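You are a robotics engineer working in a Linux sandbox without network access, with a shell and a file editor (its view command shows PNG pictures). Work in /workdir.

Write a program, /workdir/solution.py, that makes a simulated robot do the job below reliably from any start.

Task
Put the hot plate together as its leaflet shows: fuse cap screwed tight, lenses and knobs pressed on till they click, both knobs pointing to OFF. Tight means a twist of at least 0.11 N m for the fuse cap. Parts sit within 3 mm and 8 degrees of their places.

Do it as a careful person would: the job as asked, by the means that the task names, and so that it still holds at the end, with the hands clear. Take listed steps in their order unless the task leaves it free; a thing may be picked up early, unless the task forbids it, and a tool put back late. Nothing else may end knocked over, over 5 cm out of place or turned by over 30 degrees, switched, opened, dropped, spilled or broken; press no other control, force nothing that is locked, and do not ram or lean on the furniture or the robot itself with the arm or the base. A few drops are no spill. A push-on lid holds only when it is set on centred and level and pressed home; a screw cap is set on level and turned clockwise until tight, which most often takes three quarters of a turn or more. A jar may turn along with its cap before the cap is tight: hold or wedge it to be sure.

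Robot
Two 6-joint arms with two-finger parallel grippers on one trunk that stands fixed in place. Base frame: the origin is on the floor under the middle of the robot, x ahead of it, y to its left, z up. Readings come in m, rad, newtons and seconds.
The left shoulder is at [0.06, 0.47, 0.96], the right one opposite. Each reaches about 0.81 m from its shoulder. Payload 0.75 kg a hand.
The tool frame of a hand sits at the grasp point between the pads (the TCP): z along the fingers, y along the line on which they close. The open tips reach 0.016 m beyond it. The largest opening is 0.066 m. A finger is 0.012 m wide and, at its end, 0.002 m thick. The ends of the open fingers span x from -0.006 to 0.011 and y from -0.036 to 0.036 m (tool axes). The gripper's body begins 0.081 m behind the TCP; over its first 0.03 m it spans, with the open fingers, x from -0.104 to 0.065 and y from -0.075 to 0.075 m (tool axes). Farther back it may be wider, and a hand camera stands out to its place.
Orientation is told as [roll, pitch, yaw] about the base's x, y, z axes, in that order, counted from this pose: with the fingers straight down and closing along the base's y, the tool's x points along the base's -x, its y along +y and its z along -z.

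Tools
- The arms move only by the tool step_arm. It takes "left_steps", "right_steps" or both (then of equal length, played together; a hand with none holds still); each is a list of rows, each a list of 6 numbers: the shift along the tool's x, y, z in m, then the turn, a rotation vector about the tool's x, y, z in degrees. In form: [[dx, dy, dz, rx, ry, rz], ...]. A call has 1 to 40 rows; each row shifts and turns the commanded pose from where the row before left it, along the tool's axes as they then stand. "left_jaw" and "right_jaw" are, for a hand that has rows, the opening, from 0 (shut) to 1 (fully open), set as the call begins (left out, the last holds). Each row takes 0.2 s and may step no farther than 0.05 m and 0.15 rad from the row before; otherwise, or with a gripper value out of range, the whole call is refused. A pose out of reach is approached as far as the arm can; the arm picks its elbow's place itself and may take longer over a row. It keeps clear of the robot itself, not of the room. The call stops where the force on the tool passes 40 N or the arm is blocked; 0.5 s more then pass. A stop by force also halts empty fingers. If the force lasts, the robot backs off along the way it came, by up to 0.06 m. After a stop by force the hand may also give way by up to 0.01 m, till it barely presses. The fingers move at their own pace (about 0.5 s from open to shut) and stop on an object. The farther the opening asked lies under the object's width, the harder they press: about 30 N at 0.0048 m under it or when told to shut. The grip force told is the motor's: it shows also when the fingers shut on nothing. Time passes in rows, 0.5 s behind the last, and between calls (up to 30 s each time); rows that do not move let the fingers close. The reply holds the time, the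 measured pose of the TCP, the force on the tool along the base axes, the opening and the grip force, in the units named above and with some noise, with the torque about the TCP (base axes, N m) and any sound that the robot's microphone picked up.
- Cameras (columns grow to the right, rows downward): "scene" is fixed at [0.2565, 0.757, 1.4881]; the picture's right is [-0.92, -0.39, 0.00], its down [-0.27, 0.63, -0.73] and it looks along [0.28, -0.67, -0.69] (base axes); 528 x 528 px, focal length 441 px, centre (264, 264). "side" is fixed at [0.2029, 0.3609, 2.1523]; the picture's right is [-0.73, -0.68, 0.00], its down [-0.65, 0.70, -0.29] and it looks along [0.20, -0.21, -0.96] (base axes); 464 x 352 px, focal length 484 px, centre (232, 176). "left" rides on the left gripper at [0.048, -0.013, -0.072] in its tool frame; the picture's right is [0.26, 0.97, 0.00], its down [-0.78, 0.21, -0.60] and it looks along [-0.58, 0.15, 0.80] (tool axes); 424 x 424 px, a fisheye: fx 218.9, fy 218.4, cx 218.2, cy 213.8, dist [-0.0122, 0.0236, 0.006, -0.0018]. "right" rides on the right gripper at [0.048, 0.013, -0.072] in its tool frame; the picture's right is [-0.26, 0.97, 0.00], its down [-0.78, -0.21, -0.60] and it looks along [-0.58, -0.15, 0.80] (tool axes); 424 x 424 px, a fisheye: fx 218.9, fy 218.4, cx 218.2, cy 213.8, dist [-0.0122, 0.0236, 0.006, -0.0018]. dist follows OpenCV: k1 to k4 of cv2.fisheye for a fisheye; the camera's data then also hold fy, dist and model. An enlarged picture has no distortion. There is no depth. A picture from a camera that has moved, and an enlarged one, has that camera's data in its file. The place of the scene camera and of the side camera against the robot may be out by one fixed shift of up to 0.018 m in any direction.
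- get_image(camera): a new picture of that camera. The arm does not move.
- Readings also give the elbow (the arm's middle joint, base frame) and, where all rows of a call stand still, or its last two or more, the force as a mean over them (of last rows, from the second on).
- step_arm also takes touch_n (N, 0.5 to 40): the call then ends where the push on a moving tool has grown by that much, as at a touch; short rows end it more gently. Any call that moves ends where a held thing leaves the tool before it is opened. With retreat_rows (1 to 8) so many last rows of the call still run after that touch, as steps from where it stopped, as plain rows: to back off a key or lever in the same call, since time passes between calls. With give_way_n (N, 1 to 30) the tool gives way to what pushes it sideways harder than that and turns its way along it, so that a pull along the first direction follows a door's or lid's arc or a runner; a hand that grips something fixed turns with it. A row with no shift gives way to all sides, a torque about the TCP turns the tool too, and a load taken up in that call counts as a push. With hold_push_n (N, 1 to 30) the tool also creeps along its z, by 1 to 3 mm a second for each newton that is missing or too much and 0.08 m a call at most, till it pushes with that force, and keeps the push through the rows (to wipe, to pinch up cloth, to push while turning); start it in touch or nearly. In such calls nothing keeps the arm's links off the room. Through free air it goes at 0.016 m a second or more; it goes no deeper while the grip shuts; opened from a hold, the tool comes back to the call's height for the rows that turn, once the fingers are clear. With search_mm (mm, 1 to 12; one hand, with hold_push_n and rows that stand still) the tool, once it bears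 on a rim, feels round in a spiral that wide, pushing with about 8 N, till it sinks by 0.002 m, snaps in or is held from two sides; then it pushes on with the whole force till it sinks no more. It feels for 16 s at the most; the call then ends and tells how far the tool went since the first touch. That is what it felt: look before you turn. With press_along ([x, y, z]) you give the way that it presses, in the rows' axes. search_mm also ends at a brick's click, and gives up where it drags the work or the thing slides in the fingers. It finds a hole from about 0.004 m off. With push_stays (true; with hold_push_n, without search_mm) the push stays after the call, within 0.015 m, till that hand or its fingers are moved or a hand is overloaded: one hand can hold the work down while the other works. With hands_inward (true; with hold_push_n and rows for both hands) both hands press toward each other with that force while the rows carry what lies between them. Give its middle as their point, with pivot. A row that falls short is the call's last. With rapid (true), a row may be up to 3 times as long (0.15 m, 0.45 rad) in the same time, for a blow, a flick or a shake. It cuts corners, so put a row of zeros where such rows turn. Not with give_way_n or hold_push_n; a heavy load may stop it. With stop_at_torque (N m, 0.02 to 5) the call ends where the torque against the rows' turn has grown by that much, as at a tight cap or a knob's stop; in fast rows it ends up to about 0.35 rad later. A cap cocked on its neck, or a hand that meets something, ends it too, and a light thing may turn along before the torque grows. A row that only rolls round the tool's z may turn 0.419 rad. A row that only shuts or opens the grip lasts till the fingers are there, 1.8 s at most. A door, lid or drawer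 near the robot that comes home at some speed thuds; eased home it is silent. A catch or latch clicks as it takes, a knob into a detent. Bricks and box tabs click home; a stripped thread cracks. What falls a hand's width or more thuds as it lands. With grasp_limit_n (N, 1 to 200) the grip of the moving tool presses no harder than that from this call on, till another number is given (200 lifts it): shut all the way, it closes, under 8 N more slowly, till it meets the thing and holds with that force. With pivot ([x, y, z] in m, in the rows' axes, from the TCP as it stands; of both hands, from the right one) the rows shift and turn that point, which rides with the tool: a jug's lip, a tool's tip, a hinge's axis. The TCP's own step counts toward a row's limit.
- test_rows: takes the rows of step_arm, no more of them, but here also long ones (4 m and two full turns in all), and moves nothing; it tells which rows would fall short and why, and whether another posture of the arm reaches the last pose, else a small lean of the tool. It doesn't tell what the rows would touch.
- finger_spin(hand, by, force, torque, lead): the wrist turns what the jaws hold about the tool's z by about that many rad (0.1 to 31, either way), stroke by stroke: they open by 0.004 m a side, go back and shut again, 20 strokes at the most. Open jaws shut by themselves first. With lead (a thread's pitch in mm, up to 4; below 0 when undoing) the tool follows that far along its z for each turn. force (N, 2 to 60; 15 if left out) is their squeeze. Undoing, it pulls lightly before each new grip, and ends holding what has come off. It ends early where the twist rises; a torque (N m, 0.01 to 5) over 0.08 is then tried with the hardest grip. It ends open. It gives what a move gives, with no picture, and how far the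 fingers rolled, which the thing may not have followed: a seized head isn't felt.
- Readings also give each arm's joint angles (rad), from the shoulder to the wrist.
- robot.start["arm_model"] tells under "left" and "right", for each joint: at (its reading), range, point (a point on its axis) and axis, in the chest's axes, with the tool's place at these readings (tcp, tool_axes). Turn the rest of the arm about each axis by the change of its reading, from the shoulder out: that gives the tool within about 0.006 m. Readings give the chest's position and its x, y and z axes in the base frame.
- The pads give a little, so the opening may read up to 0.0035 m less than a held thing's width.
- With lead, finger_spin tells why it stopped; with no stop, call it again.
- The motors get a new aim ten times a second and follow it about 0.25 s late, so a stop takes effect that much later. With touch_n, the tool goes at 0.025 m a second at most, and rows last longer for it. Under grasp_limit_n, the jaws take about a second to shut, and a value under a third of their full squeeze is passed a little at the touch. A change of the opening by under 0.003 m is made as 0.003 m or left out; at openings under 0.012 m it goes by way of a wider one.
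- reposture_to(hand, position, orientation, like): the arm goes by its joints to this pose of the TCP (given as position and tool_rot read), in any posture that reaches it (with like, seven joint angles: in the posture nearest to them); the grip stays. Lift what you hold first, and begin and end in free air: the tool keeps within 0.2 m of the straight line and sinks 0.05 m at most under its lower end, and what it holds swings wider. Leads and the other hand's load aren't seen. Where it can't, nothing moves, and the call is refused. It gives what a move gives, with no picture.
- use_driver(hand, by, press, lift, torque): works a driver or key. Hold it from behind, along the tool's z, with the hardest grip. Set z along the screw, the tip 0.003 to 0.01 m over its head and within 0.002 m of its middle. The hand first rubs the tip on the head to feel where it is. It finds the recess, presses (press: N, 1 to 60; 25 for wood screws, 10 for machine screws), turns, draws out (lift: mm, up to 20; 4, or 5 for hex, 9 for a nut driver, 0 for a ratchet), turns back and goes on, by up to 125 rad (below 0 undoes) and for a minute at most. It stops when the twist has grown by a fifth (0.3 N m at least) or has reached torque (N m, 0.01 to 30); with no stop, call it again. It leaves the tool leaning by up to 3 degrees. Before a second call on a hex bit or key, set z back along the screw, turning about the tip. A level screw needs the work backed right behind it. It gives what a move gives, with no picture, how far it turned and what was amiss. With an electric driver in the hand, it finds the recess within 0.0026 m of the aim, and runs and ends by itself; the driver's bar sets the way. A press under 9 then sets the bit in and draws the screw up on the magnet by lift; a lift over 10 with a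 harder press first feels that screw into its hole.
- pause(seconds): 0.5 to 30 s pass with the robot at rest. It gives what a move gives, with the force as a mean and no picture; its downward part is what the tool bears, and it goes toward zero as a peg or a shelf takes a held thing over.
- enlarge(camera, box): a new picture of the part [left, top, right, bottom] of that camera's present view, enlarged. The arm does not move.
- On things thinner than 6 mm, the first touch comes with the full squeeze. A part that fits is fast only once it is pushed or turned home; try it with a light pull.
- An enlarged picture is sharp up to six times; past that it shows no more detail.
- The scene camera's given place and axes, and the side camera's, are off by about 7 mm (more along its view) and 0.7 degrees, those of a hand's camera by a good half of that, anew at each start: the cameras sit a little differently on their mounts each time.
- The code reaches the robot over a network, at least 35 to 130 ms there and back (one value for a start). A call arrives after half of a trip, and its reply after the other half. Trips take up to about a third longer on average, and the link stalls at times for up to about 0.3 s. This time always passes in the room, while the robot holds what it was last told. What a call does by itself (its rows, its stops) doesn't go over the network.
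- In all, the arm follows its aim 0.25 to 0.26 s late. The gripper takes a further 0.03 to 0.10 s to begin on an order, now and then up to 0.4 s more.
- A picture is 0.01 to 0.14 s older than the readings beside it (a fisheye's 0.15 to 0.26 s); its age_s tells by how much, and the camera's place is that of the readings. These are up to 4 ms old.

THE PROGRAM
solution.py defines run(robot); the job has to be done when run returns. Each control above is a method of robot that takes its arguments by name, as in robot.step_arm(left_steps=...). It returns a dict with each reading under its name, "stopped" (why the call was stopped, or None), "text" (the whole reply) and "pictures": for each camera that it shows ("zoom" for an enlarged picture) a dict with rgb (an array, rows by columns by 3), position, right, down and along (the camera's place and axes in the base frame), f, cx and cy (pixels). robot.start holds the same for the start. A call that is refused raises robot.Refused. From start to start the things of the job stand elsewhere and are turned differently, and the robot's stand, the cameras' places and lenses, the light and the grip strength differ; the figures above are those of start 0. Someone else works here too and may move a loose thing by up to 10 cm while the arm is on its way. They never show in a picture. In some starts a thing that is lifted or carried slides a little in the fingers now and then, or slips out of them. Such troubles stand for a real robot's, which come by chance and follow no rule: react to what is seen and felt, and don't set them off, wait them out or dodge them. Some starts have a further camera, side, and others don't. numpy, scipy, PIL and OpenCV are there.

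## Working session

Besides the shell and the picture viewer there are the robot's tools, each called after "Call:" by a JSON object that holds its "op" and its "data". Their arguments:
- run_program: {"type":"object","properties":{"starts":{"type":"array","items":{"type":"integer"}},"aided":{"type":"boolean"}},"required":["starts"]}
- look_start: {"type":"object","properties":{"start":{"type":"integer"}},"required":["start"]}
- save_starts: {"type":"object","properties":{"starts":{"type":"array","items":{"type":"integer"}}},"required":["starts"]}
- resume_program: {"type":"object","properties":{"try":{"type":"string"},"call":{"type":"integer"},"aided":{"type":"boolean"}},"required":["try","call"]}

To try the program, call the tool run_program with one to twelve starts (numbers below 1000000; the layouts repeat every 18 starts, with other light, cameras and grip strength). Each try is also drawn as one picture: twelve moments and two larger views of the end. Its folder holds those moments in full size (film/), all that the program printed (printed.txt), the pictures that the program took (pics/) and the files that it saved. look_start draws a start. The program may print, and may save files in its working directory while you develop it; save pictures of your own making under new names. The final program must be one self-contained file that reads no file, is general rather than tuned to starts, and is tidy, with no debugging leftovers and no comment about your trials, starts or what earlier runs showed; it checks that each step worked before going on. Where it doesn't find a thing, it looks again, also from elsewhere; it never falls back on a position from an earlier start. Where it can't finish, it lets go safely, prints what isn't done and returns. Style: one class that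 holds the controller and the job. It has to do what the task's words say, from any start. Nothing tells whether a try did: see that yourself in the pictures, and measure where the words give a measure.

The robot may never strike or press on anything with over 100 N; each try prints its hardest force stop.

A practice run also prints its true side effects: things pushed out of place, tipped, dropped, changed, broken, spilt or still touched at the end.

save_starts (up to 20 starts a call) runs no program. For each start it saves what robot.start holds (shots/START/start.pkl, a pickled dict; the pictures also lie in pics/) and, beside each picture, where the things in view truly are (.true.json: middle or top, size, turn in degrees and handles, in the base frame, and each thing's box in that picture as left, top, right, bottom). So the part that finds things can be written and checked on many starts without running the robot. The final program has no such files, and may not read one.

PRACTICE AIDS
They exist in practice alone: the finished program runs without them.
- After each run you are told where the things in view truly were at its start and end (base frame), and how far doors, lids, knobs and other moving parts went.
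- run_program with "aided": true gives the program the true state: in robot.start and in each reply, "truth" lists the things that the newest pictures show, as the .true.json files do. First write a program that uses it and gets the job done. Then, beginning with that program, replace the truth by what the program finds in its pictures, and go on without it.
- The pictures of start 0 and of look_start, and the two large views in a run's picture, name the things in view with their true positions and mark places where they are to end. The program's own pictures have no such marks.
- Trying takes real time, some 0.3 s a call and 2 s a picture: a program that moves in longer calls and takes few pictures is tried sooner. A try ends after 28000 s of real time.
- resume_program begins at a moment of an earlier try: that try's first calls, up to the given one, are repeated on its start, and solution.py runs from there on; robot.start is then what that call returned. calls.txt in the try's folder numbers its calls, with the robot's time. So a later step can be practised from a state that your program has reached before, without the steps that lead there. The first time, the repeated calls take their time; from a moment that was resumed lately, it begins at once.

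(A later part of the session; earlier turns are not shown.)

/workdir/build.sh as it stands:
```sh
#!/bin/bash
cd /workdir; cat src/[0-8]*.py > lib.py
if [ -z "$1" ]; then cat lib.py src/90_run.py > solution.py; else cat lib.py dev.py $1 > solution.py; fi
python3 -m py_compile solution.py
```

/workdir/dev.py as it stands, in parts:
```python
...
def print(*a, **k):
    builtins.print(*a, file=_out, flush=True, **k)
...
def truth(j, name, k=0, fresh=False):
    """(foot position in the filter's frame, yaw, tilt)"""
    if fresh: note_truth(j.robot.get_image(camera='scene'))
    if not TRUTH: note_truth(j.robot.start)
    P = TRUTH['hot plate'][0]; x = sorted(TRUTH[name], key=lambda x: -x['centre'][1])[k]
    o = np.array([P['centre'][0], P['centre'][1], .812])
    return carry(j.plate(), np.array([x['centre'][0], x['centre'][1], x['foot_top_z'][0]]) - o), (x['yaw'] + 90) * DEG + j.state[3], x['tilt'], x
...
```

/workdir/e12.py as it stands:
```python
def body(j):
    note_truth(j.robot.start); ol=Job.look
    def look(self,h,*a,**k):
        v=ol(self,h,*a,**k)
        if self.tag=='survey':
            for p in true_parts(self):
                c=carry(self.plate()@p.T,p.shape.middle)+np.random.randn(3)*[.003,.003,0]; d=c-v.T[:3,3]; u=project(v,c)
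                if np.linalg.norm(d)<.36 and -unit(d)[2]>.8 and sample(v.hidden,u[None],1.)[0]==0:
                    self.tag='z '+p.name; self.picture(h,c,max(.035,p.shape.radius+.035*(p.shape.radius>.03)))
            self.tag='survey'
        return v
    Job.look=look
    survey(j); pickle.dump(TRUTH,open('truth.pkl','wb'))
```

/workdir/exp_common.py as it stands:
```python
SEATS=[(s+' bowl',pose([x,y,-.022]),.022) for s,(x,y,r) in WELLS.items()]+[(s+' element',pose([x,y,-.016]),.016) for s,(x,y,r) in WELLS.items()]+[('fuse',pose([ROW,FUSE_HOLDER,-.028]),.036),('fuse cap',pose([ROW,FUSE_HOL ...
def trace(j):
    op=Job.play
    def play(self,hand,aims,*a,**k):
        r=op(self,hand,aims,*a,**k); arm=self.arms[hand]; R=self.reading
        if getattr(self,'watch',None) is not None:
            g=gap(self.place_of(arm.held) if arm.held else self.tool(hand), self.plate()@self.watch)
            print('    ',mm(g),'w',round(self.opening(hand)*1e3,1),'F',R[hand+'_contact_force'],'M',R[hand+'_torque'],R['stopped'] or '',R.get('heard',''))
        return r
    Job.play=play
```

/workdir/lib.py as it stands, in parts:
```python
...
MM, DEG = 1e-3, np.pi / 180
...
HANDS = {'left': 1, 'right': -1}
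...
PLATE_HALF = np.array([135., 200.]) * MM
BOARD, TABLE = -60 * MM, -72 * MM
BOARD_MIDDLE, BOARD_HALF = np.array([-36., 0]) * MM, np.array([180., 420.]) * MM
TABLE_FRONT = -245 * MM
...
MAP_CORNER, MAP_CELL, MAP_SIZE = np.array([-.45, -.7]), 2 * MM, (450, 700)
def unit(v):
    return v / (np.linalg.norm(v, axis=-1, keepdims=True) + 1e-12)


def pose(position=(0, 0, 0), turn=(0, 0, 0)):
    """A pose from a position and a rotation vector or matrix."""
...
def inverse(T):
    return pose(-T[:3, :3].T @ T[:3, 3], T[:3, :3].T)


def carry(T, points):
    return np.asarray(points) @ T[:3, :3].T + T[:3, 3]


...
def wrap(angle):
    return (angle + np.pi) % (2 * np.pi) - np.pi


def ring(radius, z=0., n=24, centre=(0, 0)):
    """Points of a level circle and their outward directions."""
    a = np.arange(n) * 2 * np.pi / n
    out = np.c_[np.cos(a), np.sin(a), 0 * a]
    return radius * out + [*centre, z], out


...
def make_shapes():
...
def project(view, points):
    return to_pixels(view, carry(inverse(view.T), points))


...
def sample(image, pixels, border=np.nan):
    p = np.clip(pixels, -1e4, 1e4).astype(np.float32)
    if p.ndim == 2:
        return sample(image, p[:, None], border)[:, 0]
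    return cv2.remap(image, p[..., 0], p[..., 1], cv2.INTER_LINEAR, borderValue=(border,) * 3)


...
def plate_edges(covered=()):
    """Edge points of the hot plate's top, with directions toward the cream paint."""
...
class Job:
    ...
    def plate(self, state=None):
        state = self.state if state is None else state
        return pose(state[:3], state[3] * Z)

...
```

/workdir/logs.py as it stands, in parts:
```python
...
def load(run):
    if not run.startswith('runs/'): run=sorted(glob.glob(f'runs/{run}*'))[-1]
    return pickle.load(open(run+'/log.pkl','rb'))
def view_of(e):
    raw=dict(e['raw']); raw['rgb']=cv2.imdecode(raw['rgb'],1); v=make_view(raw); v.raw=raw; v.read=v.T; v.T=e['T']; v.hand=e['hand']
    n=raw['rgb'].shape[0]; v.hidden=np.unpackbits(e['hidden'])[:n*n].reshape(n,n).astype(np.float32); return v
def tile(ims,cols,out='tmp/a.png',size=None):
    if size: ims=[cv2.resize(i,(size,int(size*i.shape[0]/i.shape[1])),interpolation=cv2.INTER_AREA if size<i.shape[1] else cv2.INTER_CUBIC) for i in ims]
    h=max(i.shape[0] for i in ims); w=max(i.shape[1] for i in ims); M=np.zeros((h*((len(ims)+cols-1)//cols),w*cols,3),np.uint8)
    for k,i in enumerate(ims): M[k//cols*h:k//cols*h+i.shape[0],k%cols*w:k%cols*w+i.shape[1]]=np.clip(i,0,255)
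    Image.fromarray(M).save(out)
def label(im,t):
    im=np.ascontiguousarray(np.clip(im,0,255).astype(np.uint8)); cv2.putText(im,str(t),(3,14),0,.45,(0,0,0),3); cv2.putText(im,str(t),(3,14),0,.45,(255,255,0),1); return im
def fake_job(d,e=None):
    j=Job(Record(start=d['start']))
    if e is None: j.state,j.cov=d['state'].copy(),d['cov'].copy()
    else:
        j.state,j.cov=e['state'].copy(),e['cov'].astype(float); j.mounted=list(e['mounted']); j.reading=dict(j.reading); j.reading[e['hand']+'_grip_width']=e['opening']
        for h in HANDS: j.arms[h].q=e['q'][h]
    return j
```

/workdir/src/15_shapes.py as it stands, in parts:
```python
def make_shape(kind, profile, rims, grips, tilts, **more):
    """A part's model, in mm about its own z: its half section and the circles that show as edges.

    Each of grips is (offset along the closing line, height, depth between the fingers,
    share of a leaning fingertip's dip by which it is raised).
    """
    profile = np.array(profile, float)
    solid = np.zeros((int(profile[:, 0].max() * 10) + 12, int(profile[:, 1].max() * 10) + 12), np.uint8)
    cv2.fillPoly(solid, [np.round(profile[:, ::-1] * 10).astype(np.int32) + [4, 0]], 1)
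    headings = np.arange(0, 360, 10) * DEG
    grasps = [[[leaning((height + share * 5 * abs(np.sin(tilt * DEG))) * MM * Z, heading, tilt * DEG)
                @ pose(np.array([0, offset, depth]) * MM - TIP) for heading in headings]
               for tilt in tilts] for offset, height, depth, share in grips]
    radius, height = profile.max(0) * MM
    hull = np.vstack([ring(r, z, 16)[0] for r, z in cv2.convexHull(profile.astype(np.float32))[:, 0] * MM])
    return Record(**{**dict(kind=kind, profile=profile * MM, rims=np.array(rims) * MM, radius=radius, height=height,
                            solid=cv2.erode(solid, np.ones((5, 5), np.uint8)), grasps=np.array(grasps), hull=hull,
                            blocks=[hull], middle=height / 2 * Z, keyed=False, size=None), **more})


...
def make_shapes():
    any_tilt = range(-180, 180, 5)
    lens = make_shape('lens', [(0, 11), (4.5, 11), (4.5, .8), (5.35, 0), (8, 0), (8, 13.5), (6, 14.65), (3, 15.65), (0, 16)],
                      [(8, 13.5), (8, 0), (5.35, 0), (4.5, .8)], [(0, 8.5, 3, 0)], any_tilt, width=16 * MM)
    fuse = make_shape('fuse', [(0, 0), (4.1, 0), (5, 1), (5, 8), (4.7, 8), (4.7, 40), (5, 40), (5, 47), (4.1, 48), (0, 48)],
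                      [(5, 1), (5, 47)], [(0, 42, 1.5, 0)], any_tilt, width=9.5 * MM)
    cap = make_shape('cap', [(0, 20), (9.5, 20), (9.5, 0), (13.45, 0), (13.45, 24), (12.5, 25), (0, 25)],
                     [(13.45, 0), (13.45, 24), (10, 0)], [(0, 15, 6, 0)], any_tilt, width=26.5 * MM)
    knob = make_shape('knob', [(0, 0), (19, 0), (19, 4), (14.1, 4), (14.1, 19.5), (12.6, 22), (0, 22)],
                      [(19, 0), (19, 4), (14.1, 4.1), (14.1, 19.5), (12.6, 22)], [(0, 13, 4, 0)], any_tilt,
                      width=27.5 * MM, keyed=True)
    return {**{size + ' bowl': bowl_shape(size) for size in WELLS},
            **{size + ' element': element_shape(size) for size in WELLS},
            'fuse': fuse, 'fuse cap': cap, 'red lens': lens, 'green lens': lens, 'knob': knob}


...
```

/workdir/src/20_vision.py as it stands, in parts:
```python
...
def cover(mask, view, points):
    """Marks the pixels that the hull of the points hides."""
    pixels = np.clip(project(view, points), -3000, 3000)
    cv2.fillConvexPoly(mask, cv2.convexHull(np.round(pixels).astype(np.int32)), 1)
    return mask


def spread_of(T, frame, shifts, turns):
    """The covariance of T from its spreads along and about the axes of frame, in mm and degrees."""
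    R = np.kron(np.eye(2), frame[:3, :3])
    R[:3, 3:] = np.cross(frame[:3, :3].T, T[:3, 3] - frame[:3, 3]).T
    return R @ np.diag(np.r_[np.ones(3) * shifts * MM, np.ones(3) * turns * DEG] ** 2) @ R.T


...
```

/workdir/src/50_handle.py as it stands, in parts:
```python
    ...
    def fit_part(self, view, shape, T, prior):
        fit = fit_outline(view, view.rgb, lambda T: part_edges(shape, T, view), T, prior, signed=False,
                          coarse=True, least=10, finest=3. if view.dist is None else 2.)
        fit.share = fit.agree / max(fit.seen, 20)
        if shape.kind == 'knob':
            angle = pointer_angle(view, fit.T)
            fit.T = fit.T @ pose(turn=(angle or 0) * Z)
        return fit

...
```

View /workdir/tmp/a.png

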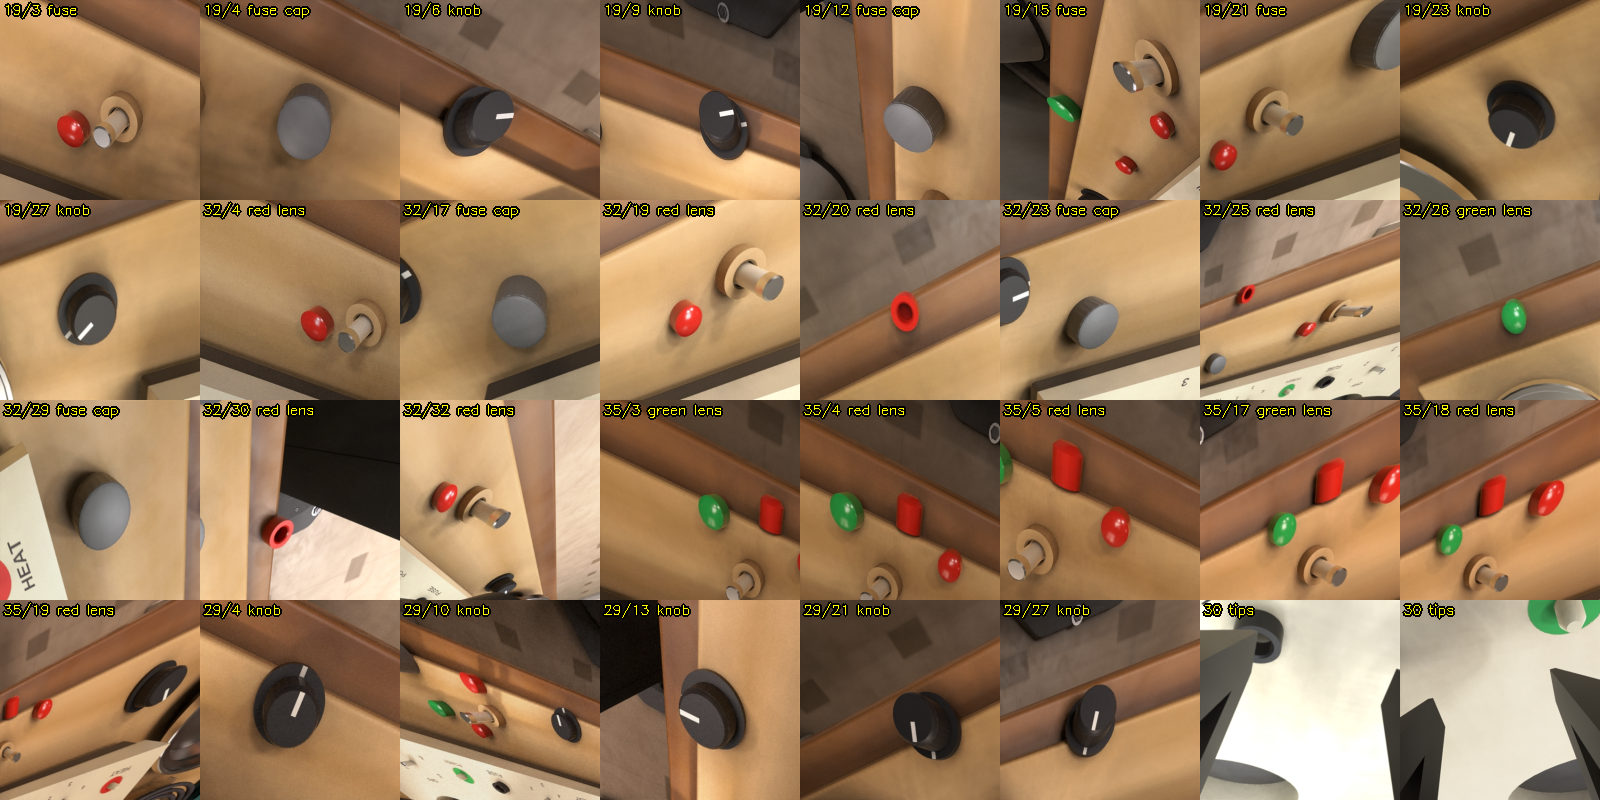

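```bash
cd /workdir && cat > t9.py <<'E'
from logs import *
import dev_names as dn
for r in sorted(glob.glob('runs/019_*')):
    d=load(r); parts=dn.parts(r); out={}
    for e in d['log']:
        if 'after' in e and e['tag']=='survey':
            v=view_of(e)
            pts={p.name:carry(p.T,p.shape.height*Z+(.045*Y if p.shape.kind=='bowl' else .043*Y if p.shape.kind=='element' else 0)) for p in parts}
            pts['board']=np.array([-.16,.25*HANDS[e['hand']],BOARD]); pts['table']=np.array([-.23,.13*HANDS[e['hand']],TABLE])
            for n,c in pts.items():
                c=carry(e['plate'],c); D=c-v.T[:3,3]; u=project(v,c)[None]
                if -unit(D)[2]>.8 and sample(v.hidden,u,1.)[0]==0:
                    R,G,B=sample(v.rgb,u)[0]; out.setdefault(n,[]).append((R-B)/(R+15))
    print(r[-2:],' '.join(f"{n[:1]+n.split()[-1][:4]} {min(v):.2f}..{max(v):.2f}" for n,v in sorted(out.items()) if 'lens' not in n))
E
cat > dev_names.py <<'E'
from lib import *
import pickle
NAMES={'large chrome bowl':'large bowl','small chrome bowl':'small bowl','large heating element':'large element','small heating element':'small element','cartridge fuse':'fuse','fuse cap':'fuse cap','red lamp lens':'red lens','green lamp lens':'green lens','control knob':'knob'}
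SH=make_shapes()
def parts(run):
    TRUTH=pickle.load(open(run+'/truth.pkl','rb')); P=TRUTH['hot plate'][0]['centre']; o=np.array([P[0]-.0012,P[1],.812]); parts=[]
    for n,xs in TRUTH.items():
        if n in NAMES:
            for x in xs:
                s=SH[NAMES[n]]; R=pose(turn=(x['yaw']+90)*DEG*Z)@pose(turn=(x['tilt'] if x['tilt']>60 else 0)*DEG*X)
                c=(s.hull.max(0)+s.hull.min(0))/2 if s.kind!='element' else np.array([.0167,0,.018])
                parts.append(Record(name=NAMES[n],shape=s,T=pose(np.array(x['centre'])-o)@R@pose(-c),done=False,true=x,c=c))
    return parts
E
python3 t9.py
```

```text
19 bboar 0.10..0.34 ffuse 0.08..0.17 fcap 0.05..0.05 kknob 0.07..0.07 lbowl 0.14..0.14 sbowl 0.02..0.16 ttabl 0.30..0.47
21 bboar 0.18..0.42 ffuse 0.16..0.21 fcap 0.09..0.10 kknob 0.09..0.13 lbowl 0.19..0.19 sbowl 0.14..0.14 selem 0.13..0.13 ttabl 0.31..0.55
22 bboar 0.21..0.38 ffuse 0.20..0.27 fcap 0.07..0.13 kknob 0.08..0.11 lbowl 0.21..0.21 sbowl 0.03..0.03 ttabl 0.26..0.54
23 bboar 0.09..0.33 ffuse 0.05..0.17 fcap -0.00..0.03 kknob 0.03..0.06 lbowl 0.10..0.10 sbowl 0.02..0.23 ttabl 0.22..0.47
28 bboar 0.20..0.43 ffuse 0.14..0.24 fcap 0.12..0.15 kknob 0.14..0.15 lbowl 0.24..0.24 sbowl 0.15..0.15 ttabl 0.32..0.54
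29 bboar 0.16..0.42 ffuse 0.16..0.22 fcap 0.08..0.09 kknob 0.04..0.10 lbowl 0.19..0.19 sbowl 0.10..0.10 ttabl 0.28..0.51
30 bboar 0.30..0.34 ffuse 0.00..0.10 fcap -0.02..-0.00 kknob 0.02..0.04 lbowl 0.01..0.01 lelem 0.07..0.07 selem 0.07..0.07 ttabl 0.24..0.43
31 bboar 0.09..0.39 ffuse 0.08..0.17 kknob 0.06..0.08 lbowl 0.12..0.12 sbowl 0.08..0.08 selem 0.08..0.08 ttabl 0.21..0.50
32 bboar 0.12..0.24 ffuse 0.12..0.15 fcap 0.01..0.03 kknob 0.04..0.05 lbowl 0.05..0.05 sbowl 0.01..0.17 ttabl 0.27..0.61
35 bboar 0.18..0.45 ffuse 0.18..0.25 fcap 0.14..0.15 kknob 0.14..0.15 lbowl 0.19..0.19 sbowl 0.22..0.22 ttabl 0.14..0.54
```

```bash
cd /workdir && python3 - <<'E'
import re
p='src/15_shapes.py'; s=open(p).read()
s=s.replace("""                            blocks=[hull], middle=height / 2 * Z, keyed=False, size=None), **more})""",
"""                            blocks=[hull], middle=height / 2 * Z, keyed=False, size=None, colour='grey'), **more})""")
s=s.replace("""'fuse': fuse, 'fuse cap': cap, 'red lens': lens, 'green lens': lens, 'knob': knob}""",
"""**{colour + ' lens': Record(**{**vars(lens), 'colour': colour}) for colour in ('red', 'green')},
            'fuse': fuse, 'fuse cap': cap, 'knob': knob}""")
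s+='''

def floor_under(points):
    """The height of the table, the parts board or the hot plate under points of the plate's frame."""
    xy = points[..., :2]
    return np.where(np.all(abs(xy) < PLATE_HALF, -1), 0,
                    np.where(np.all(abs(xy - BOARD_MIDDLE) < BOARD_HALF, -1), BOARD, TABLE))


def attitudes(shape):
    """The ways in which a part may stand or lie about, as turns; the likeliest come first."""
    def tipped(tilt, count):
        return [pose(turn=tilt * DEG * axis) for axis in ring(1, 0, count)[1]]

    if shape.kind == 'bowl':
        return [tipped(0, 1), tipped(15, 4)]
    if shape.kind == 'element':
        yaws = [pose(turn=yaw * Z) for yaw in np.arange(0, 360, 30) * DEG]
        return [yaws, [tip @ yaw for tip in tipped(20, 4) for yaw in yaws]]
    return [tipped(0, 1) + tipped(180, 1) + tipped(30, 4) + tipped(90, 8)]


def at_rest(shape, T, eye):
    """The pose near T, slid along the line of sight, in which a part rests flat, or None."""
    axis, middle = T[:3, 2], carry(T, shape.middle)
    flat = max((Z, -Z, unit(axis * [1, 1, 0])), key=lambda way: way @ axis)
    T = pose(middle, np.cross(axis, flat)) @ pose(turn=T[:3, :3]) @ pose(-shape.middle)
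    foot = shape.radius if abs(flat[2]) < .5 else shape.height / 2
    sight = (middle - eye) / (middle - eye)[2]
    if shape.kind == 'element':
        slides = [sight * (BOARD - T[2, 3])]
    else:
        slides = [sight * (level + foot - middle[2]) for level in (0, BOARD, TABLE)
                  if level == floor_under(middle + sight * (level + foot - middle[2]))]
    slide = min(slides, key=np.linalg.norm, default=Z)
    return pose(slide) @ T if flat @ axis > np.cos(14 * DEG) and abs(slide[2]) < 15 * MM else None
'''
open(p,'w').write(s)
p='src/20_vision.py'; s=open(p).read()
s+='''

def warmth(rgb):
    return (rgb[..., 0] - rgb[..., 2]) / (rgb[..., 0] + 15)


def tint(rgb, colour, wood):
    """How surely, from 0 to 1, pixels are red, green or grey; wood is the parts board's warmth."""
    r, g, b = np.moveaxis(rgb, -1, 0)
    if colour == 'red':
        return np.clip(((r - g - 2 * np.maximum(g - b, 0)) / (r + 20) - .15) / .25, 0, 1)
    if colour == 'green':
        return np.clip(((g - np.maximum(r, b)) / (g + 20) - .05) / .12, 0, 1)
    return np.clip((.8 - warmth(rgb) / wood) / .25, 0, 1)


def spots(marked, shape):
    """The cells of a tint map at which a part may be, the likeliest first."""
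    def mean(inner, outer):
        reach = int(outer / MAP_CELL) + 1
        r = np.hypot(*np.mgrid[-reach:reach + 1, -reach:reach + 1]) * MAP_CELL
        kernel = ((r >= inner) & (r <= outer)).astype(np.float32)
        total, known = (cv2.filter2D(a.astype(np.float32), -1, kernel / kernel.sum())
                        for a in (np.nan_to_num(marked), np.isfinite(marked)))
        return total / np.maximum(known, .2), known

    r = shape.radius - 10 * MM * (shape.kind == 'element')
    inside, known = mean(.5 * r * (shape.kind == 'element'), .9 * r)
    merit = np.where(known > .7, inside - .6 * mean(r + 5 * MM, 1.2 * r + 14 * MM)[0], 0)
    peaks = (merit > .33) & (merit >= cv2.dilate(merit, np.ones((2 * int(r / MAP_CELL) + 3,) * 2)))
    return np.argwhere(peaks)[np.argsort(-merit[peaks])]


def colour_agreement(view, shape, T, wood):
    """How much more a part's outline holds of its colour than a band around it, up to 1."""
    marked = tint(view.rgb, shape.colour, wood)
    rim = np.vstack([ring(r, z)[0] for r, z in shape.profile])
    inside, around = (cover(np.zeros(marked.shape, np.uint8), view, carry(T, shape.middle + k * (rim - shape.middle))) > 0
                      for k in (1, 1.3))
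    inside, around = (marked[mask & (view.hidden == 0)] for mask in (inside, around & ~inside))
    return inside.sum() / max(inside.size, 1) - .5 * around.sum() / max(around.size, 1)
'''
open(p,'w').write(s)
E
cat > src/35_find.py <<'E'

    # ---------------------------------------------------------------- finding the parts

    def top_view(self, view, height):
        """Points at a height over the furniture, and their colours where a picture shows them well."""
        points = np.dstack([np.moveaxis(np.indices(MAP_SIZE), 0, -1) * MAP_CELL + MAP_CORNER, np.zeros(MAP_SIZE)])
        points[..., 2] = floor_under(points) + height
        corners = np.array([(x, y, z) for x in (-1, 1) for y in (-1, 1) for z in (0, BOARD)]) * [*PLATE_HALF, 1]
        eye = carry(inverse(self.plate()), view.T[:3, 3])
        pixels = project(view, carry(self.plate(), points))
        colours = sample(np.where(view.hidden[..., None] > 0, np.nan, view.rgb), pixels)
        sight = eye - points
        unseen = (unit(sight)[..., 2] < .68) | (points[..., 0] < TABLE_FRONT - 12 * MM) | (abs(points[..., 1]) > .52)
        for z in np.linspace(BOARD, 0, 7):
            crossing = points + sight * ((z - points[..., 2]) / sight[..., 2])[..., None]
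            unseen |= (points[..., 2] < z) & (floor_under(crossing) == 0)
        colours[unseen] = np.nan
        return points, colours

    def best_fit(self, view, name, middle):
        """The best fit of a part, lying any way up, whose middle is near a point."""
        shape, fits = self.shapes[name], []
        spread = (8, 8, 8) if shape.radius > 30 * MM else (4, 4, 4)
        for turns in attitudes(shape):
            if not any(fit.share > .6 for fit in fits):
                for turn in turns:
                    T = pose(middle, self.state[3] * Z) @ turn @ pose(-shape.height / 2 * Z)
                    fits.append(self.fit_part(view, shape, T, spread_of(T, pose(middle), spread, (8, 8, 12))))
        return max(fits, key=lambda fit: fit.merit)
E
python3 - <<'E'
p='/workdir/src/50_handle.py'; s=open(p).read()
s=s.replace("""        fit.share = fit.agree / max(fit.seen, 20)
""","""        fit.share, fit.merit = fit.agree / max(fit.seen, 20), fit.agree - .4 * fit.seen
""")
open(p,'w').write(s)
E
./build.sh "exp_common.py e12.py"; cat > t10.py <<'E'
from logs import *
import dev_names as dn, time
ims=[]
for r in sorted(glob.glob('runs/019_*')):
    d=load(r); parts=dn.parts(r); hits={id(p):0 for p in parts}; false={}; t0=time.time()
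    for e in d['log']:
        if 'after' in e and e['tag']=='survey':
            v=view_of(e); j=fake_job(d,e); j.state=e['after']
            for n,s in j.shapes.items():
                P,C=j.top_view(v,s.height*.7); wood=np.nanmedian(warmth(C[floor_under(P)==BOARD])); M=tint(C,s.colour,wood); M[floor_under(P)==0]=np.nan
                for c in spots(M,s):
                    x=P[tuple(c)]; near=[p for p in parts if p.name==n and np.linalg.norm((carry(p.T,p.shape.height/2*Z)-x)[:2])<(.025 if s.radius>.03 else .012)]
                    if near: hits[id(near[0])]+=1
                    elif not any(np.linalg.norm((p.T[:3,3]-x)[:2])<p.shape.radius+.01 for p in parts): false.setdefault(n,[]).append((x[:2]*1e3).round().astype(int).tolist())
    print(r[-2:],round(time.time()-t0),' '.join(f'{p.name}:{hits[id(p)]}' for p in parts),'\n    false',{n:(len(v) if len(v)>3 else v) for n,v in false.items()})
E
python3 t10.py 2>&1 | grep -v Warn
```

```text
19 11 red lens:4 red lens:5 small bowl:1 large element:1 large bowl:1 fuse:5 fuse cap:5 green lens:8 knob:0 knob:2 small element:1 
    false {'large element': 4, 'fuse': 1644, 'fuse cap': 924, 'knob': 290, 'large bowl': [[-138, 496], [0, 496]], 'small bowl': [[-118, 494], [14, 492]], 'small element': [[-106, 482], [24, 484], [-220, 160]]}
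21 11 small element:1 fuse:4 large element:1 knob:3 knob:3 green lens:7 red lens:4 red lens:4 fuse cap:7 small bowl:1 large bowl:2 
    false {'fuse': 1342, 'fuse cap': 934, 'knob': 322, 'large bowl': [[-138, 494], [-8, 496]], 'small bowl': [[-120, 492], [18, 494], [-238, -90]], 'large element': [[-136, 490], [4, 488]], 'small element': 4}
22 11 red lens:4 red lens:4 small element:1 green lens:2 knob:3 knob:4 fuse cap:5 large bowl:1 large element:1 fuse:2 small bowl:1 
    false {'large element': 4, 'fuse': 804, 'fuse cap': 805, 'knob': 264, 'large bowl': [[-140, 492], [-6, 494]], 'small bowl': [[-122, 490], [14, 494]], 'small element': [[-122, 488], [22, 486], [-220, -46]], 'green lens': 5}
23 11 large bowl:1 fuse:3 small bowl:1 green lens:3 knob:2 knob:3 large element:1 small element:1 fuse cap:5 red lens:3 red lens:4 
    false {'fuse': 1350, 'fuse cap': 657, 'knob': 280, 'large bowl': 4, 'small bowl': 4, 'large element': 4, 'small element': 4}
28 11 knob:3 knob:2 large bowl:1 small element:1 fuse:2 red lens:4 red lens:3 green lens:9 fuse cap:4 small bowl:1 large element:1 
    false {'fuse': 925, 'fuse cap': 786, 'knob': 236, 'large bowl': [[-132, 494], [0, 492]], 'small bowl': [[-110, 490], [10, 492]], 'large element': [[-134, 490], [-2, 488]], 'small element': [[-106, 484], [22, 484], [-210, 56]]}
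29 12 large bowl:1 red lens:3 red lens:5 small bowl:1 knob:3 knob:2 green lens:7 fuse cap:4 large element:1 fuse:3 small element:1 
    false {'fuse': 1185, 'fuse cap': 861, 'large bowl': [[-142, 494], [0, 492], [-234, -80]], 'small bowl': [[-124, 492], [12, 492]], 'large element': [[-140, 490], [0, 488]], 'small element': [[-124, 490], [22, 484]], 'knob': 289}
30 12 large bowl:1 small element:1 knob:1 knob:1 green lens:4 small bowl:1 large element:1 fuse cap:3 fuse:4 red lens:4 red lens:2 
    false {'large element': 5, 'small element': 6, 'fuse': 963, 'fuse cap': 1292, 'knob': 669, 'large bowl': [[-116, 496], [16, 490], [-234, 114]], 'small bowl': 4}
31 12 large bowl:1 knob:3 knob:4 fuse cap:2 small element:1 green lens:10 small bowl:1 fuse:5 large element:1 red lens:4 red lens:4 
    false {'large element': [[-152, 226], [-120, 492], [6, 490]], 'fuse': 1498, 'fuse cap': 764, 'knob': 354, 'large bowl': [[-122, 496], [2, 494]], 'small bowl': [[-106, 496], [12, 492]], 'small element': 5}
32 12 fuse:6 small bowl:1 large element:1 fuse cap:3 knob:3 knob:2 red lens:5 red lens:3 small element:1 large bowl:1 green lens:4 
    false {'fuse': 1689, 'fuse cap': 585, 'knob': 313, 'large bowl': [[-132, 496], [2, 494]], 'small bowl': 4, 'large element': [[-126, 490], [2, 490]], 'small element': 4}
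35 11 large element:1 small element:1 knob:3 knob:3 green lens:2 large bowl:1 red lens:4 red lens:4 small bowl:1 fuse:2 fuse cap:3 
    false {'large element': [[-150, 226], [-136, 490], [6, 488]], 'fuse': 1106, 'fuse cap': 705, 'large bowl': [[-136, 494], [2, 494]], 'small bowl': [[-118, 492], [12, 492]], 'small element': [[-108, 480], [22, 484]], 'knob': 282}
```

```bash
cd /workdir && python3 - <<'E'
p='src/20_vision.py'; s=open(p).read()
s=s.replace("""    return np.clip((.8 - warmth(rgb) / wood) / .25, 0, 1)
""","""    return np.clip(np.minimum((.8 - warmth(rgb) / wood) / .25, 3.5 - 10 * (g - r) / (g + 15)), 0, 1)
""")
a=s.index('def spots('); b=s.index('def colour_agreement')
s=s[:a]+'''def spots(marked, backed, shape):
    """The cells of a tint map at which a part may be, the likeliest first.

    Where backed is true, wood shows if no part is there.
    """
    def mean(values, inner, outer, otherwise):
        reach = int(outer / MAP_CELL) + 1
        r = np.hypot(*np.mgrid[-reach:reach + 1, -reach:reach + 1]) * MAP_CELL
        kernel = ((r >= inner) & (r <= outer)).astype(np.float32)
        return cv2.filter2D(np.nan_to_num(values, nan=otherwise).astype(np.float32), -1, kernel / kernel.sum())

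    r = shape.radius - 10 * MM * (shape.kind == 'element')
    merit = (mean(marked, .5 * r * (shape.kind == 'element'), .9 * r, 0)
             - .8 * mean(np.where(backed, marked, np.nan), r + 5 * MM, 1.2 * r + 14 * MM, .3))
    peaks = (merit > .38) & (merit >= cv2.dilate(merit, np.ones((2 * int(r / MAP_CELL) + 5,) * 2)))
    return np.argwhere(peaks & (mean(backed * 1., 0, r, 0) > .15))[np.argsort(-merit[peaks & (mean(backed * 1., 0, r, 0) > .15)])]


'''+s[b:]
open(p,'w').write(s)
p='src/35_find.py'; s=open(p).read()
s=s.replace("""(points[..., 0] < TABLE_FRONT - 12 * MM) | (abs(points[..., 1]) > .52)""","""(points[..., 0] < TABLE_FRONT - 25 * MM) | (abs(points[..., 1]) > .52)""")
s=s.replace("""        return points, colours
""","""        return points, colours, points[..., 0] + sight[..., 0] * (TABLE - points[..., 2]) / sight[..., 2] > TABLE_FRONT
""")
open(p,'w').write(s)
E
./build.sh "exp_common.py e12.py"; sed -i 's/P,C=j.top_view/P,C,B=j.top_view/; s/spots(M,s)/spots(M,B,s)/' t10.py; python3 t10.py 2>&1 | grep -v Warn
```

```text
19 10 red lens:4 red lens:4 small bowl:1 large element:1 large bowl:1 fuse:3 fuse cap:5 green lens:5 knob:1 knob:2 small element:1 
    false {'fuse': 32, 'fuse cap': 8, 'knob': 6}
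21 10 small element:1 fuse:3 large element:1 knob:2 knob:3 green lens:5 red lens:4 red lens:3 fuse cap:7 small bowl:1 large bowl:2 
    false {'fuse': 18, 'knob': 4, 'fuse cap': 4, 'small element': [[-222, -92]]}
22 10 red lens:4 red lens:4 small element:1 green lens:2 knob:2 knob:4 fuse cap:5 large bowl:1 large element:0 fuse:2 small bowl:1 
    false {'fuse': 21, 'green lens': [[-28, 456]], 'fuse cap': 5, 'knob': 6}
23 10 large bowl:1 fuse:5 small bowl:1 green lens:3 knob:2 knob:3 large element:1 small element:1 fuse cap:5 red lens:3 red lens:4 
    false {'fuse': 51, 'knob': 5, 'fuse cap': 14, 'small element': [[-216, -86]]}
28 11 knob:2 knob:2 large bowl:1 small element:1 fuse:1 red lens:4 red lens:3 green lens:9 fuse cap:4 small bowl:1 large element:1 
    false {'fuse': 32, 'fuse cap': 11, 'knob': 6}
29 10 large bowl:1 red lens:3 red lens:4 small bowl:1 knob:3 knob:2 green lens:7 fuse cap:4 large element:1 fuse:2 small element:1 
    false {'fuse': 27, 'fuse cap': 10, 'knob': 6}
30 11 large bowl:1 small element:1 knob:2 knob:1 green lens:4 small bowl:2 large element:1 fuse cap:3 fuse:3 red lens:4 red lens:2 
    false {'fuse': 60, 'fuse cap': 28, 'knob': 12, 'small element': [[-222, 146]]}
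31 12 large bowl:1 knob:3 knob:3 fuse cap:2 small element:1 green lens:6 small bowl:1 fuse:4 large element:1 red lens:4 red lens:4 
    false {'knob': 10, 'fuse': 42, 'fuse cap': 14, 'small element': [[-208, -92]]}
32 12 fuse:4 small bowl:1 large element:1 fuse cap:3 knob:3 knob:2 red lens:4 red lens:3 small element:1 large bowl:1 green lens:3 
    false {'fuse': 46, 'knob': 11, 'fuse cap': 15, 'small element': [[-222, -62]]}
35 13 large element:1 small element:1 knob:3 knob:2 green lens:2 large bowl:1 red lens:3 red lens:4 small bowl:1 fuse:1 fuse cap:3 
    false {'fuse': 26, 'fuse cap': 7, 'knob': 5}
```

```bash
cd /workdir && sed -i 's/peaks = (merit > .38)/peaks = (merit > (.25 if r > 30 * MM else .38))/' src/20_vision.py && ./build.sh "exp_common.py e12.py"; cat > t11.py <<'E'
from logs import *
import dev_names as dn, time, warnings; warnings.simplefilter('ignore')
ims=[]
for r in sorted(glob.glob('runs/019_*')):
    d=load(r); parts=dn.parts(r)
    for k,e in enumerate(d['log']):
        if 'after' in e and e['tag']=='survey':
            v=view_of(e); j=fake_job(d,e); j.state=e['after']
            for n,s in j.shapes.items():
                if s.radius<.03: continue
                P,C,B=j.top_view(v,s.height*.7); wood=np.nanmedian(warmth(C[floor_under(P)==BOARD])); M=tint(C,s.colour,wood); M[floor_under(P)==0]=np.nan
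                for c in spots(M,B,s):
                    x=P[tuple(c)]; p=[p for p in parts if p.name==n][0]; t0=time.time()
                    f=j.best_fit(v,n,carry(j.plate(),x)); T=inverse(j.plate())@f.T; err=(carry(T,p.c)-carry(p.T,p.c))*1e3; true=np.linalg.norm(err)<40
                    if true or f.share>.35:
                        print(r[-2:],k,n,'TRUE ' if true else 'false',f'{time.time()-t0:.0f}s share {f.share:.2f} seen {f.seen} col {colour_agreement(v,s,f.T,wood):.2f}',err.round(0),'tilt %.0f/%.0f'%(np.arccos(T[2,2])/DEG,p.true['tilt']),'yaw %.0f'%(wrap(np.arctan2(T[1,0],T[0,0])-(p.true['yaw']+90)*DEG)/DEG) if s.keyed else '')
E
python3 t11.py > tmp/o.txt 2>&1; grep -v "bowl TRUE" tmp/o.txt; grep "bowl TRUE" tmp/o.txt | cut -d' ' -f8-
```

```text
19 10 large bowl false 0s share 0.45 seen 232 col 0.39 [177.  -3.  10.] tilt 11/0 
19 10 small bowl false 0s share 0.44 seen 229 col 0.40 [198. 668.  10.] tilt 23/0 
19 10 large element TRUE  1s share 0.74 seen 270 col 0.24 [-1.  0.  1.] tilt 1/0 yaw -0
19 10 small element false 3s share 0.56 seen 199 col 0.44 [  4. 622.   2.] tilt 6/0 yaw 93
19 28 small bowl false 0s share 0.42 seen 240 col 0.34 [205.  69.  18.] tilt 18/0 
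19 28 large element false 3s share 0.40 seen 260 col 0.22 [ -26. -599.    8.] tilt 3/0 yaw 152
19 28 small element TRUE  1s share 0.65 seen 196 col 0.33 [-1. -0.  2.] tilt 1/0 yaw 1
21 9 large bowl false 0s share 0.42 seen 228 col 0.36 [180.   3.   9.] tilt 11/0 
21 9 small bowl false 0s share 0.49 seen 205 col 0.42 [192. 656.  -9.] tilt 14/0 
21 9 large element TRUE  1s share 0.67 seen 265 col 0.26 [-0. -0. -0.] tilt 0/0 yaw 0
21 9 small element false 3s share 0.54 seen 195 col 0.47 [-24. 651.   0.] tilt 5/0 yaw -83
21 21 large bowl false 0s share 0.42 seen 240 col 0.67 [ -17. -655.    2.] tilt 10/0 
21 25 large bowl false 0s share 0.40 seen 204 col 0.34 [ 206. -657.    4.] tilt 17/0 
21 25 small bowl false 0s share 0.48 seen 226 col 0.26 [228. -16.  11.] tilt 10/0 
21 25 large element false 3s share 0.45 seen 259 col 0.17 [   6. -678.   -3.] tilt 4/0 yaw -155
21 25 small element TRUE  0s share 0.66 seen 191 col 0.29 [-1. -1.  1.] tilt 0/0 yaw -0
22 11 small bowl false 0s share 0.43 seen 207 col 0.35 [267. 667.   7.] tilt 4/0 
22 11 large element TRUE  3s share 0.52 seen 169 col 0.37 [11. 29. -7.] tilt 18/19 yaw 129
22 11 small element false 2s share 0.48 seen 177 col 0.43 [ 56. 641.  -1.] tilt 11/0 yaw -25
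22 24 large bowl false 0s share 0.40 seen 240 col 0.62 [ -43. -647.    1.] tilt 17/0 
22 27 large bowl false 0s share 0.42 seen 239 col 0.28 [ 170. -627.   18.] tilt 10/0 
22 27 small bowl false 0s share 0.42 seen 235 col 0.38 [219.  17.  12.] tilt 4/0 
22 27 large element false 3s share 0.46 seen 263 col 0.26 [ -56. -617.    5.] tilt 1/19 yaw 144
22 27 small element TRUE  1s share 0.74 seen 202 col 0.36 [-0. -0.  0.] tilt 1/0 yaw 0
23 10 large bowl false 0s share 0.44 seen 240 col 0.48 [177.   1.   8.] tilt 6/0 
23 10 small bowl false 0s share 0.42 seen 240 col 0.54 [183. 637.  19.] tilt 17/0 
23 10 large element TRUE  1s share 0.72 seen 264 col 0.33 [-2.  0.  1.] tilt 0/0 yaw 0
23 10 small element false 3s share 0.54 seen 198 col 0.54 [ -5. 630.   3.] tilt 6/0 yaw 0
23 21 large bowl false 0s share 0.48 seen 240 col 0.57 [ -23. -636.    9.] tilt 4/0 
23 24 large bowl false 0s share 0.41 seen 239 col 0.27 [ 166. -628.   23.] tilt 7/0 
23 24 small bowl false 0s share 0.42 seen 240 col 0.40 [195.   5.  11.] tilt 7/0 
23 24 large element false 3s share 0.44 seen 256 col 0.29 [   3. -629.   -8.] tilt 3/0 yaw 0
23 24 small element TRUE  1s share 0.72 seen 202 col 0.37 [ 0.  1. -1.] tilt 1/0 yaw 0
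28 11 large bowl false 0s share 0.40 seen 240 col 0.40 [182.   1.   1.] tilt 10/0 
28 11 small bowl false 0s share 0.50 seen 240 col 0.44 [166. 632.  18.] tilt 13/0 
28 11 large element TRUE  1s share 0.72 seen 267 col 0.25 [-1.  0.  1.] tilt 0/0 yaw -0
28 11 small element false 3s share 0.50 seen 214 col 0.43 [-22. 644.  -2.] tilt 12/0 yaw 118
28 25 large bowl false 0s share 0.38 seen 225 col 0.79 [  -1. -634.    5.] tilt 20/0 
28 29 small bowl false 0s share 0.42 seen 233 col 0.34 [175.  -2.  12.] tilt 5/0 
28 29 large element false 4s share 0.47 seen 271 col 0.22 [   1. -624.   -3.] tilt 1/0 yaw 23
28 29 large element false 4s share 0.55 seen 88 col 0.60 [-187. -618.    8.] tilt 4/0 yaw 124
28 29 small element TRUE  1s share 0.78 seen 202 col 0.33 [-1. -0.  1.] tilt 0/0 yaw 0
29 11 large bowl false 0s share 0.42 seen 232 col 0.38 [180.  -2.   7.] tilt 3/0 
29 11 small bowl false 0s share 0.50 seen 240 col 0.42 [188. 647.  19.] tilt 12/0 
29 11 small bowl false 0s share 0.39 seen 112 col 0.91 [ 31. 648.   8.] tilt 2/0 
29 11 large element TRUE  1s share 0.75 seen 265 col 0.25 [-1. -0.  0.] tilt 1/0 yaw -0
29 11 small element false 3s share 0.59 seen 198 col 0.42 [-43. 643.   5.] tilt 5/20 yaw 84
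29 25 large bowl false 0s share 0.45 seen 240 col 0.64 [ -25. -646.    8.] tilt 1/0 
29 28 small element TRUE  3s share 0.70 seen 168 col 0.34 [-0.  0.  1.] tilt 19/20 yaw 1
30 11 large bowl false 0s share 0.41 seen 229 col 0.45 [187. -13.  11.] tilt 1/0 
30 11 small bowl false 0s share 0.53 seen 240 col 0.50 [158. 671.  12.] tilt 17/0 
30 11 large element TRUE  1s share 0.66 seen 264 col 0.35 [ 13. -12.  -7.] tilt 2/0 yaw -1
30 11 small element false 3s share 0.47 seen 202 col 0.53 [  9. 619.  -2.] tilt 4/0 yaw -1
30 24 large bowl false 0s share 0.41 seen 235 col 0.66 [  10. -680.    0.] tilt 11/0 
30 28 small bowl false 0s share 0.45 seen 240 col 0.38 [152.  50.  14.] tilt 9/0 
30 28 large element false 4s share 0.44 seen 272 col 0.20 [   4. -636.   -8.] tilt 0/0 yaw -22
30 28 large element false 4s share 0.50 seen 104 col 0.63 [-171. -673.    1.] tilt 5/0 yaw 147
30 28 small element TRUE  1s share 0.72 seen 203 col 0.34 [-1.  0.  0.] tilt 0/0 yaw -0
31 6 small element false 2s share 0.53 seen 186 col 0.33 [ -6. 630.   6.] tilt 5/0 yaw -0
31 10 large bowl false 0s share 0.43 seen 240 col 0.33 [168.  -1.  16.] tilt 12/0 
31 10 small bowl false 0s share 0.50 seen 229 col 0.37 [171. 629.  18.] tilt 3/0 
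31 10 small bowl false 0s share 0.36 seen 109 col 0.89 [  8. 623.   8.] tilt 5/0 
31 10 large element TRUE  1s share 0.66 seen 268 col 0.31 [-1. -0. -0.] tilt 0/0 yaw -0
31 10 small element false 3s share 0.50 seen 214 col 0.49 [-21. 643.  -5.] tilt 15/0 yaw 118
31 22 large bowl false 0s share 0.42 seen 240 col 0.71 [   1. -630.   -4.] tilt 2/0 
31 22 small element false 3s share 0.35 seen 213 col 0.71 [-174.    8.  -11.] tilt 9/0 yaw 29
31 26 large bowl false 0s share 0.39 seen 240 col 0.27 [ 167. -628.   20.] tilt 10/0 
31 26 small bowl false 0s share 0.44 seen 229 col 0.36 [174.  -3.  16.] tilt 8/0 
31 26 large element false 3s share 0.46 seen 270 col 0.24 [  -1. -622.   -2.] tilt 1/0 yaw 29
31 26 large element false 3s share 0.48 seen 89 col 0.65 [-187. -618.    7.] tilt 3/0 yaw 123
31 26 small element TRUE  0s share 0.74 seen 203 col 0.34 [-0. -0.  0.] tilt 0/0 yaw 1
32 8 large bowl false 0s share 0.45 seen 240 col 0.32 [167.  -1.  16.] tilt 13/0 
32 8 small bowl false 0s share 0.49 seen 240 col 0.48 [172. 649.  15.] tilt 17/0 
32 8 large element TRUE  1s share 0.66 seen 268 col 0.32 [-0. -0. -0.] tilt 0/0 yaw -0
32 8 small element false 3s share 0.50 seen 214 col 0.51 [ -9. 615.   1.] tilt 12/0 yaw 86
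32 21 large bowl false 0s share 0.44 seen 240 col 0.59 [  -9. -648.    8.] tilt 4/0 
32 21 small element false 3s share 0.36 seen 214 col 0.68 [-190.  -24.  -10.] tilt 2/0 yaw 110
32 27 small bowl false 0s share 0.45 seen 240 col 0.39 [198.  55.  21.] tilt 16/0 
32 27 large element false 3s share 0.45 seen 249 col 0.24 [  15. -614.   -4.] tilt 2/0 yaw -86
32 27 small element TRUE  0s share 0.71 seen 196 col 0.31 [-1.  1.  0.] tilt 1/0 yaw 1
35 7 small bowl false 0s share 0.38 seen 240 col 0.84 [ -7. 625.  15.] tilt 13/0 
35 10 large bowl false 0s share 0.42 seen 240 col 0.33 [169.  -1.  14.] tilt 12/0 
35 10 small bowl false 0s share 0.48 seen 240 col 0.47 [166. 629.  15.] tilt 15/0 
35 10 large element TRUE  1s share 0.70 seen 271 col 0.27 [-1. -0. -0.] tilt 0/0 yaw -0
35 10 small element false 2s share 0.50 seen 214 col 0.42 [  7. 647.  12.] tilt 23/0 yaw 157
35 22 large bowl false 0s share 0.41 seen 240 col 0.68 [  -1. -632.   -0.] tilt 3/0 
35 26 small bowl false 0s share 0.42 seen 208 col 0.27 [190.  -7.   9.] tilt 9/0 
35 26 large element false 3s share 0.44 seen 250 col 0.17 [  -4. -644.   -4.] tilt 1/0 yaw -157
35 26 large element false 4s share 0.57 seen 97 col 0.55 [-194. -632.   14.] tilt 5/0 yaw 180
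35 26 small element TRUE  1s share 0.65 seen 196 col 0.20 [-1.  0.  2.] tilt 0/0 yaw -0
share 0.74 seen 240 col 0.88 [-0.  0.  1.] tilt 1/0 
share 0.84 seen 240 col 0.93 [-1.  0.  1.] tilt 0/0 
share 0.65 seen 240 col 0.88 [-0. -0.  0.] tilt 2/0 
share 0.76 seen 113 col 0.96 [-0. -0.  2.] tilt 1/0 
share 0.82 seen 240 col 0.93 [-1. -1.  1.] tilt 1/0 
share 0.70 seen 240 col 0.90 [-1.  0.  0.] tilt 1/0 
share 0.25 seen 130 col 0.80 [15. -1. -2.] tilt 16/0 
share 0.75 seen 240 col 0.93 [ 1.  0. -1.] tilt 0/0 
share 0.70 seen 240 col 0.94 [-1.  0. -0.] tilt 1/0 
share 0.73 seen 240 col 0.90 [ 2.  0. -3.] tilt 3/0 
share 0.75 seen 240 col 0.59 [-2.  1.  2.] tilt 1/0 
share 0.79 seen 240 col 0.92 [-0. -0.  2.] tilt 0/0 
share 0.27 seen 125 col 0.67 [18. -7.  1.] tilt 16/0 
share 0.75 seen 240 col 0.90 [-1. -0. -0.] tilt 1/0 
share 0.83 seen 240 col 0.94 [-0. -0.  1.] tilt 1/0 
share 0.61 seen 240 col 0.91 [15.  0.  2.] tilt 2/0 
share 0.69 seen 121 col 0.96 [12. -9.  3.] tilt 1/0 
share 0.79 seen 238 col 0.94 [-10.   1.   0.] tilt 0/0 
share 0.84 seen 100 col 0.96 [-1.  1.  2.] tilt 1/0 
share 0.72 seen 240 col 0.92 [-1. -0. -1.] tilt 1/0 
share 0.80 seen 240 col 0.94 [ 0. -0.  1.] tilt 1/0 
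share 0.30 seen 116 col 0.76 [12.  6.  3.] tilt 5/0 
share 0.62 seen 240 col 0.93 [-2. -0.  1.] tilt 0/0 
share 0.81 seen 240 col 0.87 [ 1.  0. -3.] tilt 2/0 
share 0.17 seen 166 col 0.51 [36.  1.  9.] tilt 17/0 
share 0.71 seen 240 col 0.89 [-1.  0.  0.] tilt 1/0 
share 0.74 seen 240 col 0.90 [ 1. -1. -3.] tilt 2/0 
share 0.23 seen 131 col 0.64 [19.  9.  4.] tilt 17/0 
```

```bash
cd /workdir && cat > t12.py <<'E'
from logs import *
d=load(sys.argv[1]); ims=[]
for k,e in enumerate(d['log']):
    if 'dist' in e['raw']:
        v=view_of(e); im=v.raw['rgb'].copy(); P=e.get('plate')
        if P is not None:
            for u in project(v,carry(P,plate_edges()[0])):
                if np.all(abs(u)<2000): cv2.circle(im,tuple(np.round(u*16).astype(int)),12,(0,0,255),-1,cv2.LINE_AA,shift=4)
        ims.append(label(im[:300],f"{k} {e['match']}"))
tile(ims,4,size=400)
E
python3 t12.py 019_start30; cat runs/019_start30/out.txt; python3 - <<'E'
import sys; sys.path.insert(0,'/workdir')
from logs import *
for r in sorted(glob.glob('runs/019_*')):
    print(r[-2:],[f"{e['match'][0]/e['match'][1]:.2f}" for e in load(r)['log'] if e['match']])
E
```

```text
plate True [ 0.535 -0.034  0.818  0.027]
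left fingers False [ 0.134  3.842 -0.865 11.163 -2.08  -2.095] [ 0.134  3.842 -0.865 11.163 -2.08  -2.095]
right fingers False [ 1.006 -1.329  0.25  -4.015  1.799 -0.877] [ 1.006 -1.329  0.25  -4.015  1.799 -0.877]
19 ['0.32', '0.86', '0.89', '0.89', '0.96', '0.88', '0.91', '0.90', '0.95', '0.96', '0.93', '0.89']
21 ['0.60', '0.90', '0.87', '0.78', '0.93', '0.80', '0.97', '0.98', '0.97', '0.99', '0.92', '0.93']
22 ['0.90', '0.91', '0.93', '0.91', '0.94', '0.96', '0.84', '0.97', '0.95', '0.97', '0.91', '0.90']
23 ['0.80', '0.92', '0.95', '0.94', '0.94', '0.94', '0.80', '0.64', '0.69', '0.95', '0.92', '0.94']
28 ['0.91', '0.91', '0.96', '0.87', '0.95', '0.87', '0.76', '0.96', '0.95', '0.98', '0.92', '0.93']
29 ['0.95', '0.90', '0.95', '0.96', '0.95', '0.91', '0.90', '0.98', '0.85', '0.97', '0.92', '0.96']
30 ['0.55', '0.67', '0.48', '0.05', '0.29', '0.24', '0.93', '0.97', '0.11', '0.97', '0.64', '0.63']
31 ['0.87', '0.90', '0.90', '0.85', '0.93', '0.90', '0.82', '0.98', '0.90', '0.97', '0.89', '0.92']
32 ['0.96', '0.86', '0.88', '0.87', '0.94', '0.87', '0.96', '0.97', '0.92', '0.97', '0.93', '0.90']
35 ['0.83', '0.87', '0.92', '0.92', '0.95', '0.92', '0.89', '0.93', '0.96', '0.96', '0.91', '0.92']
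```

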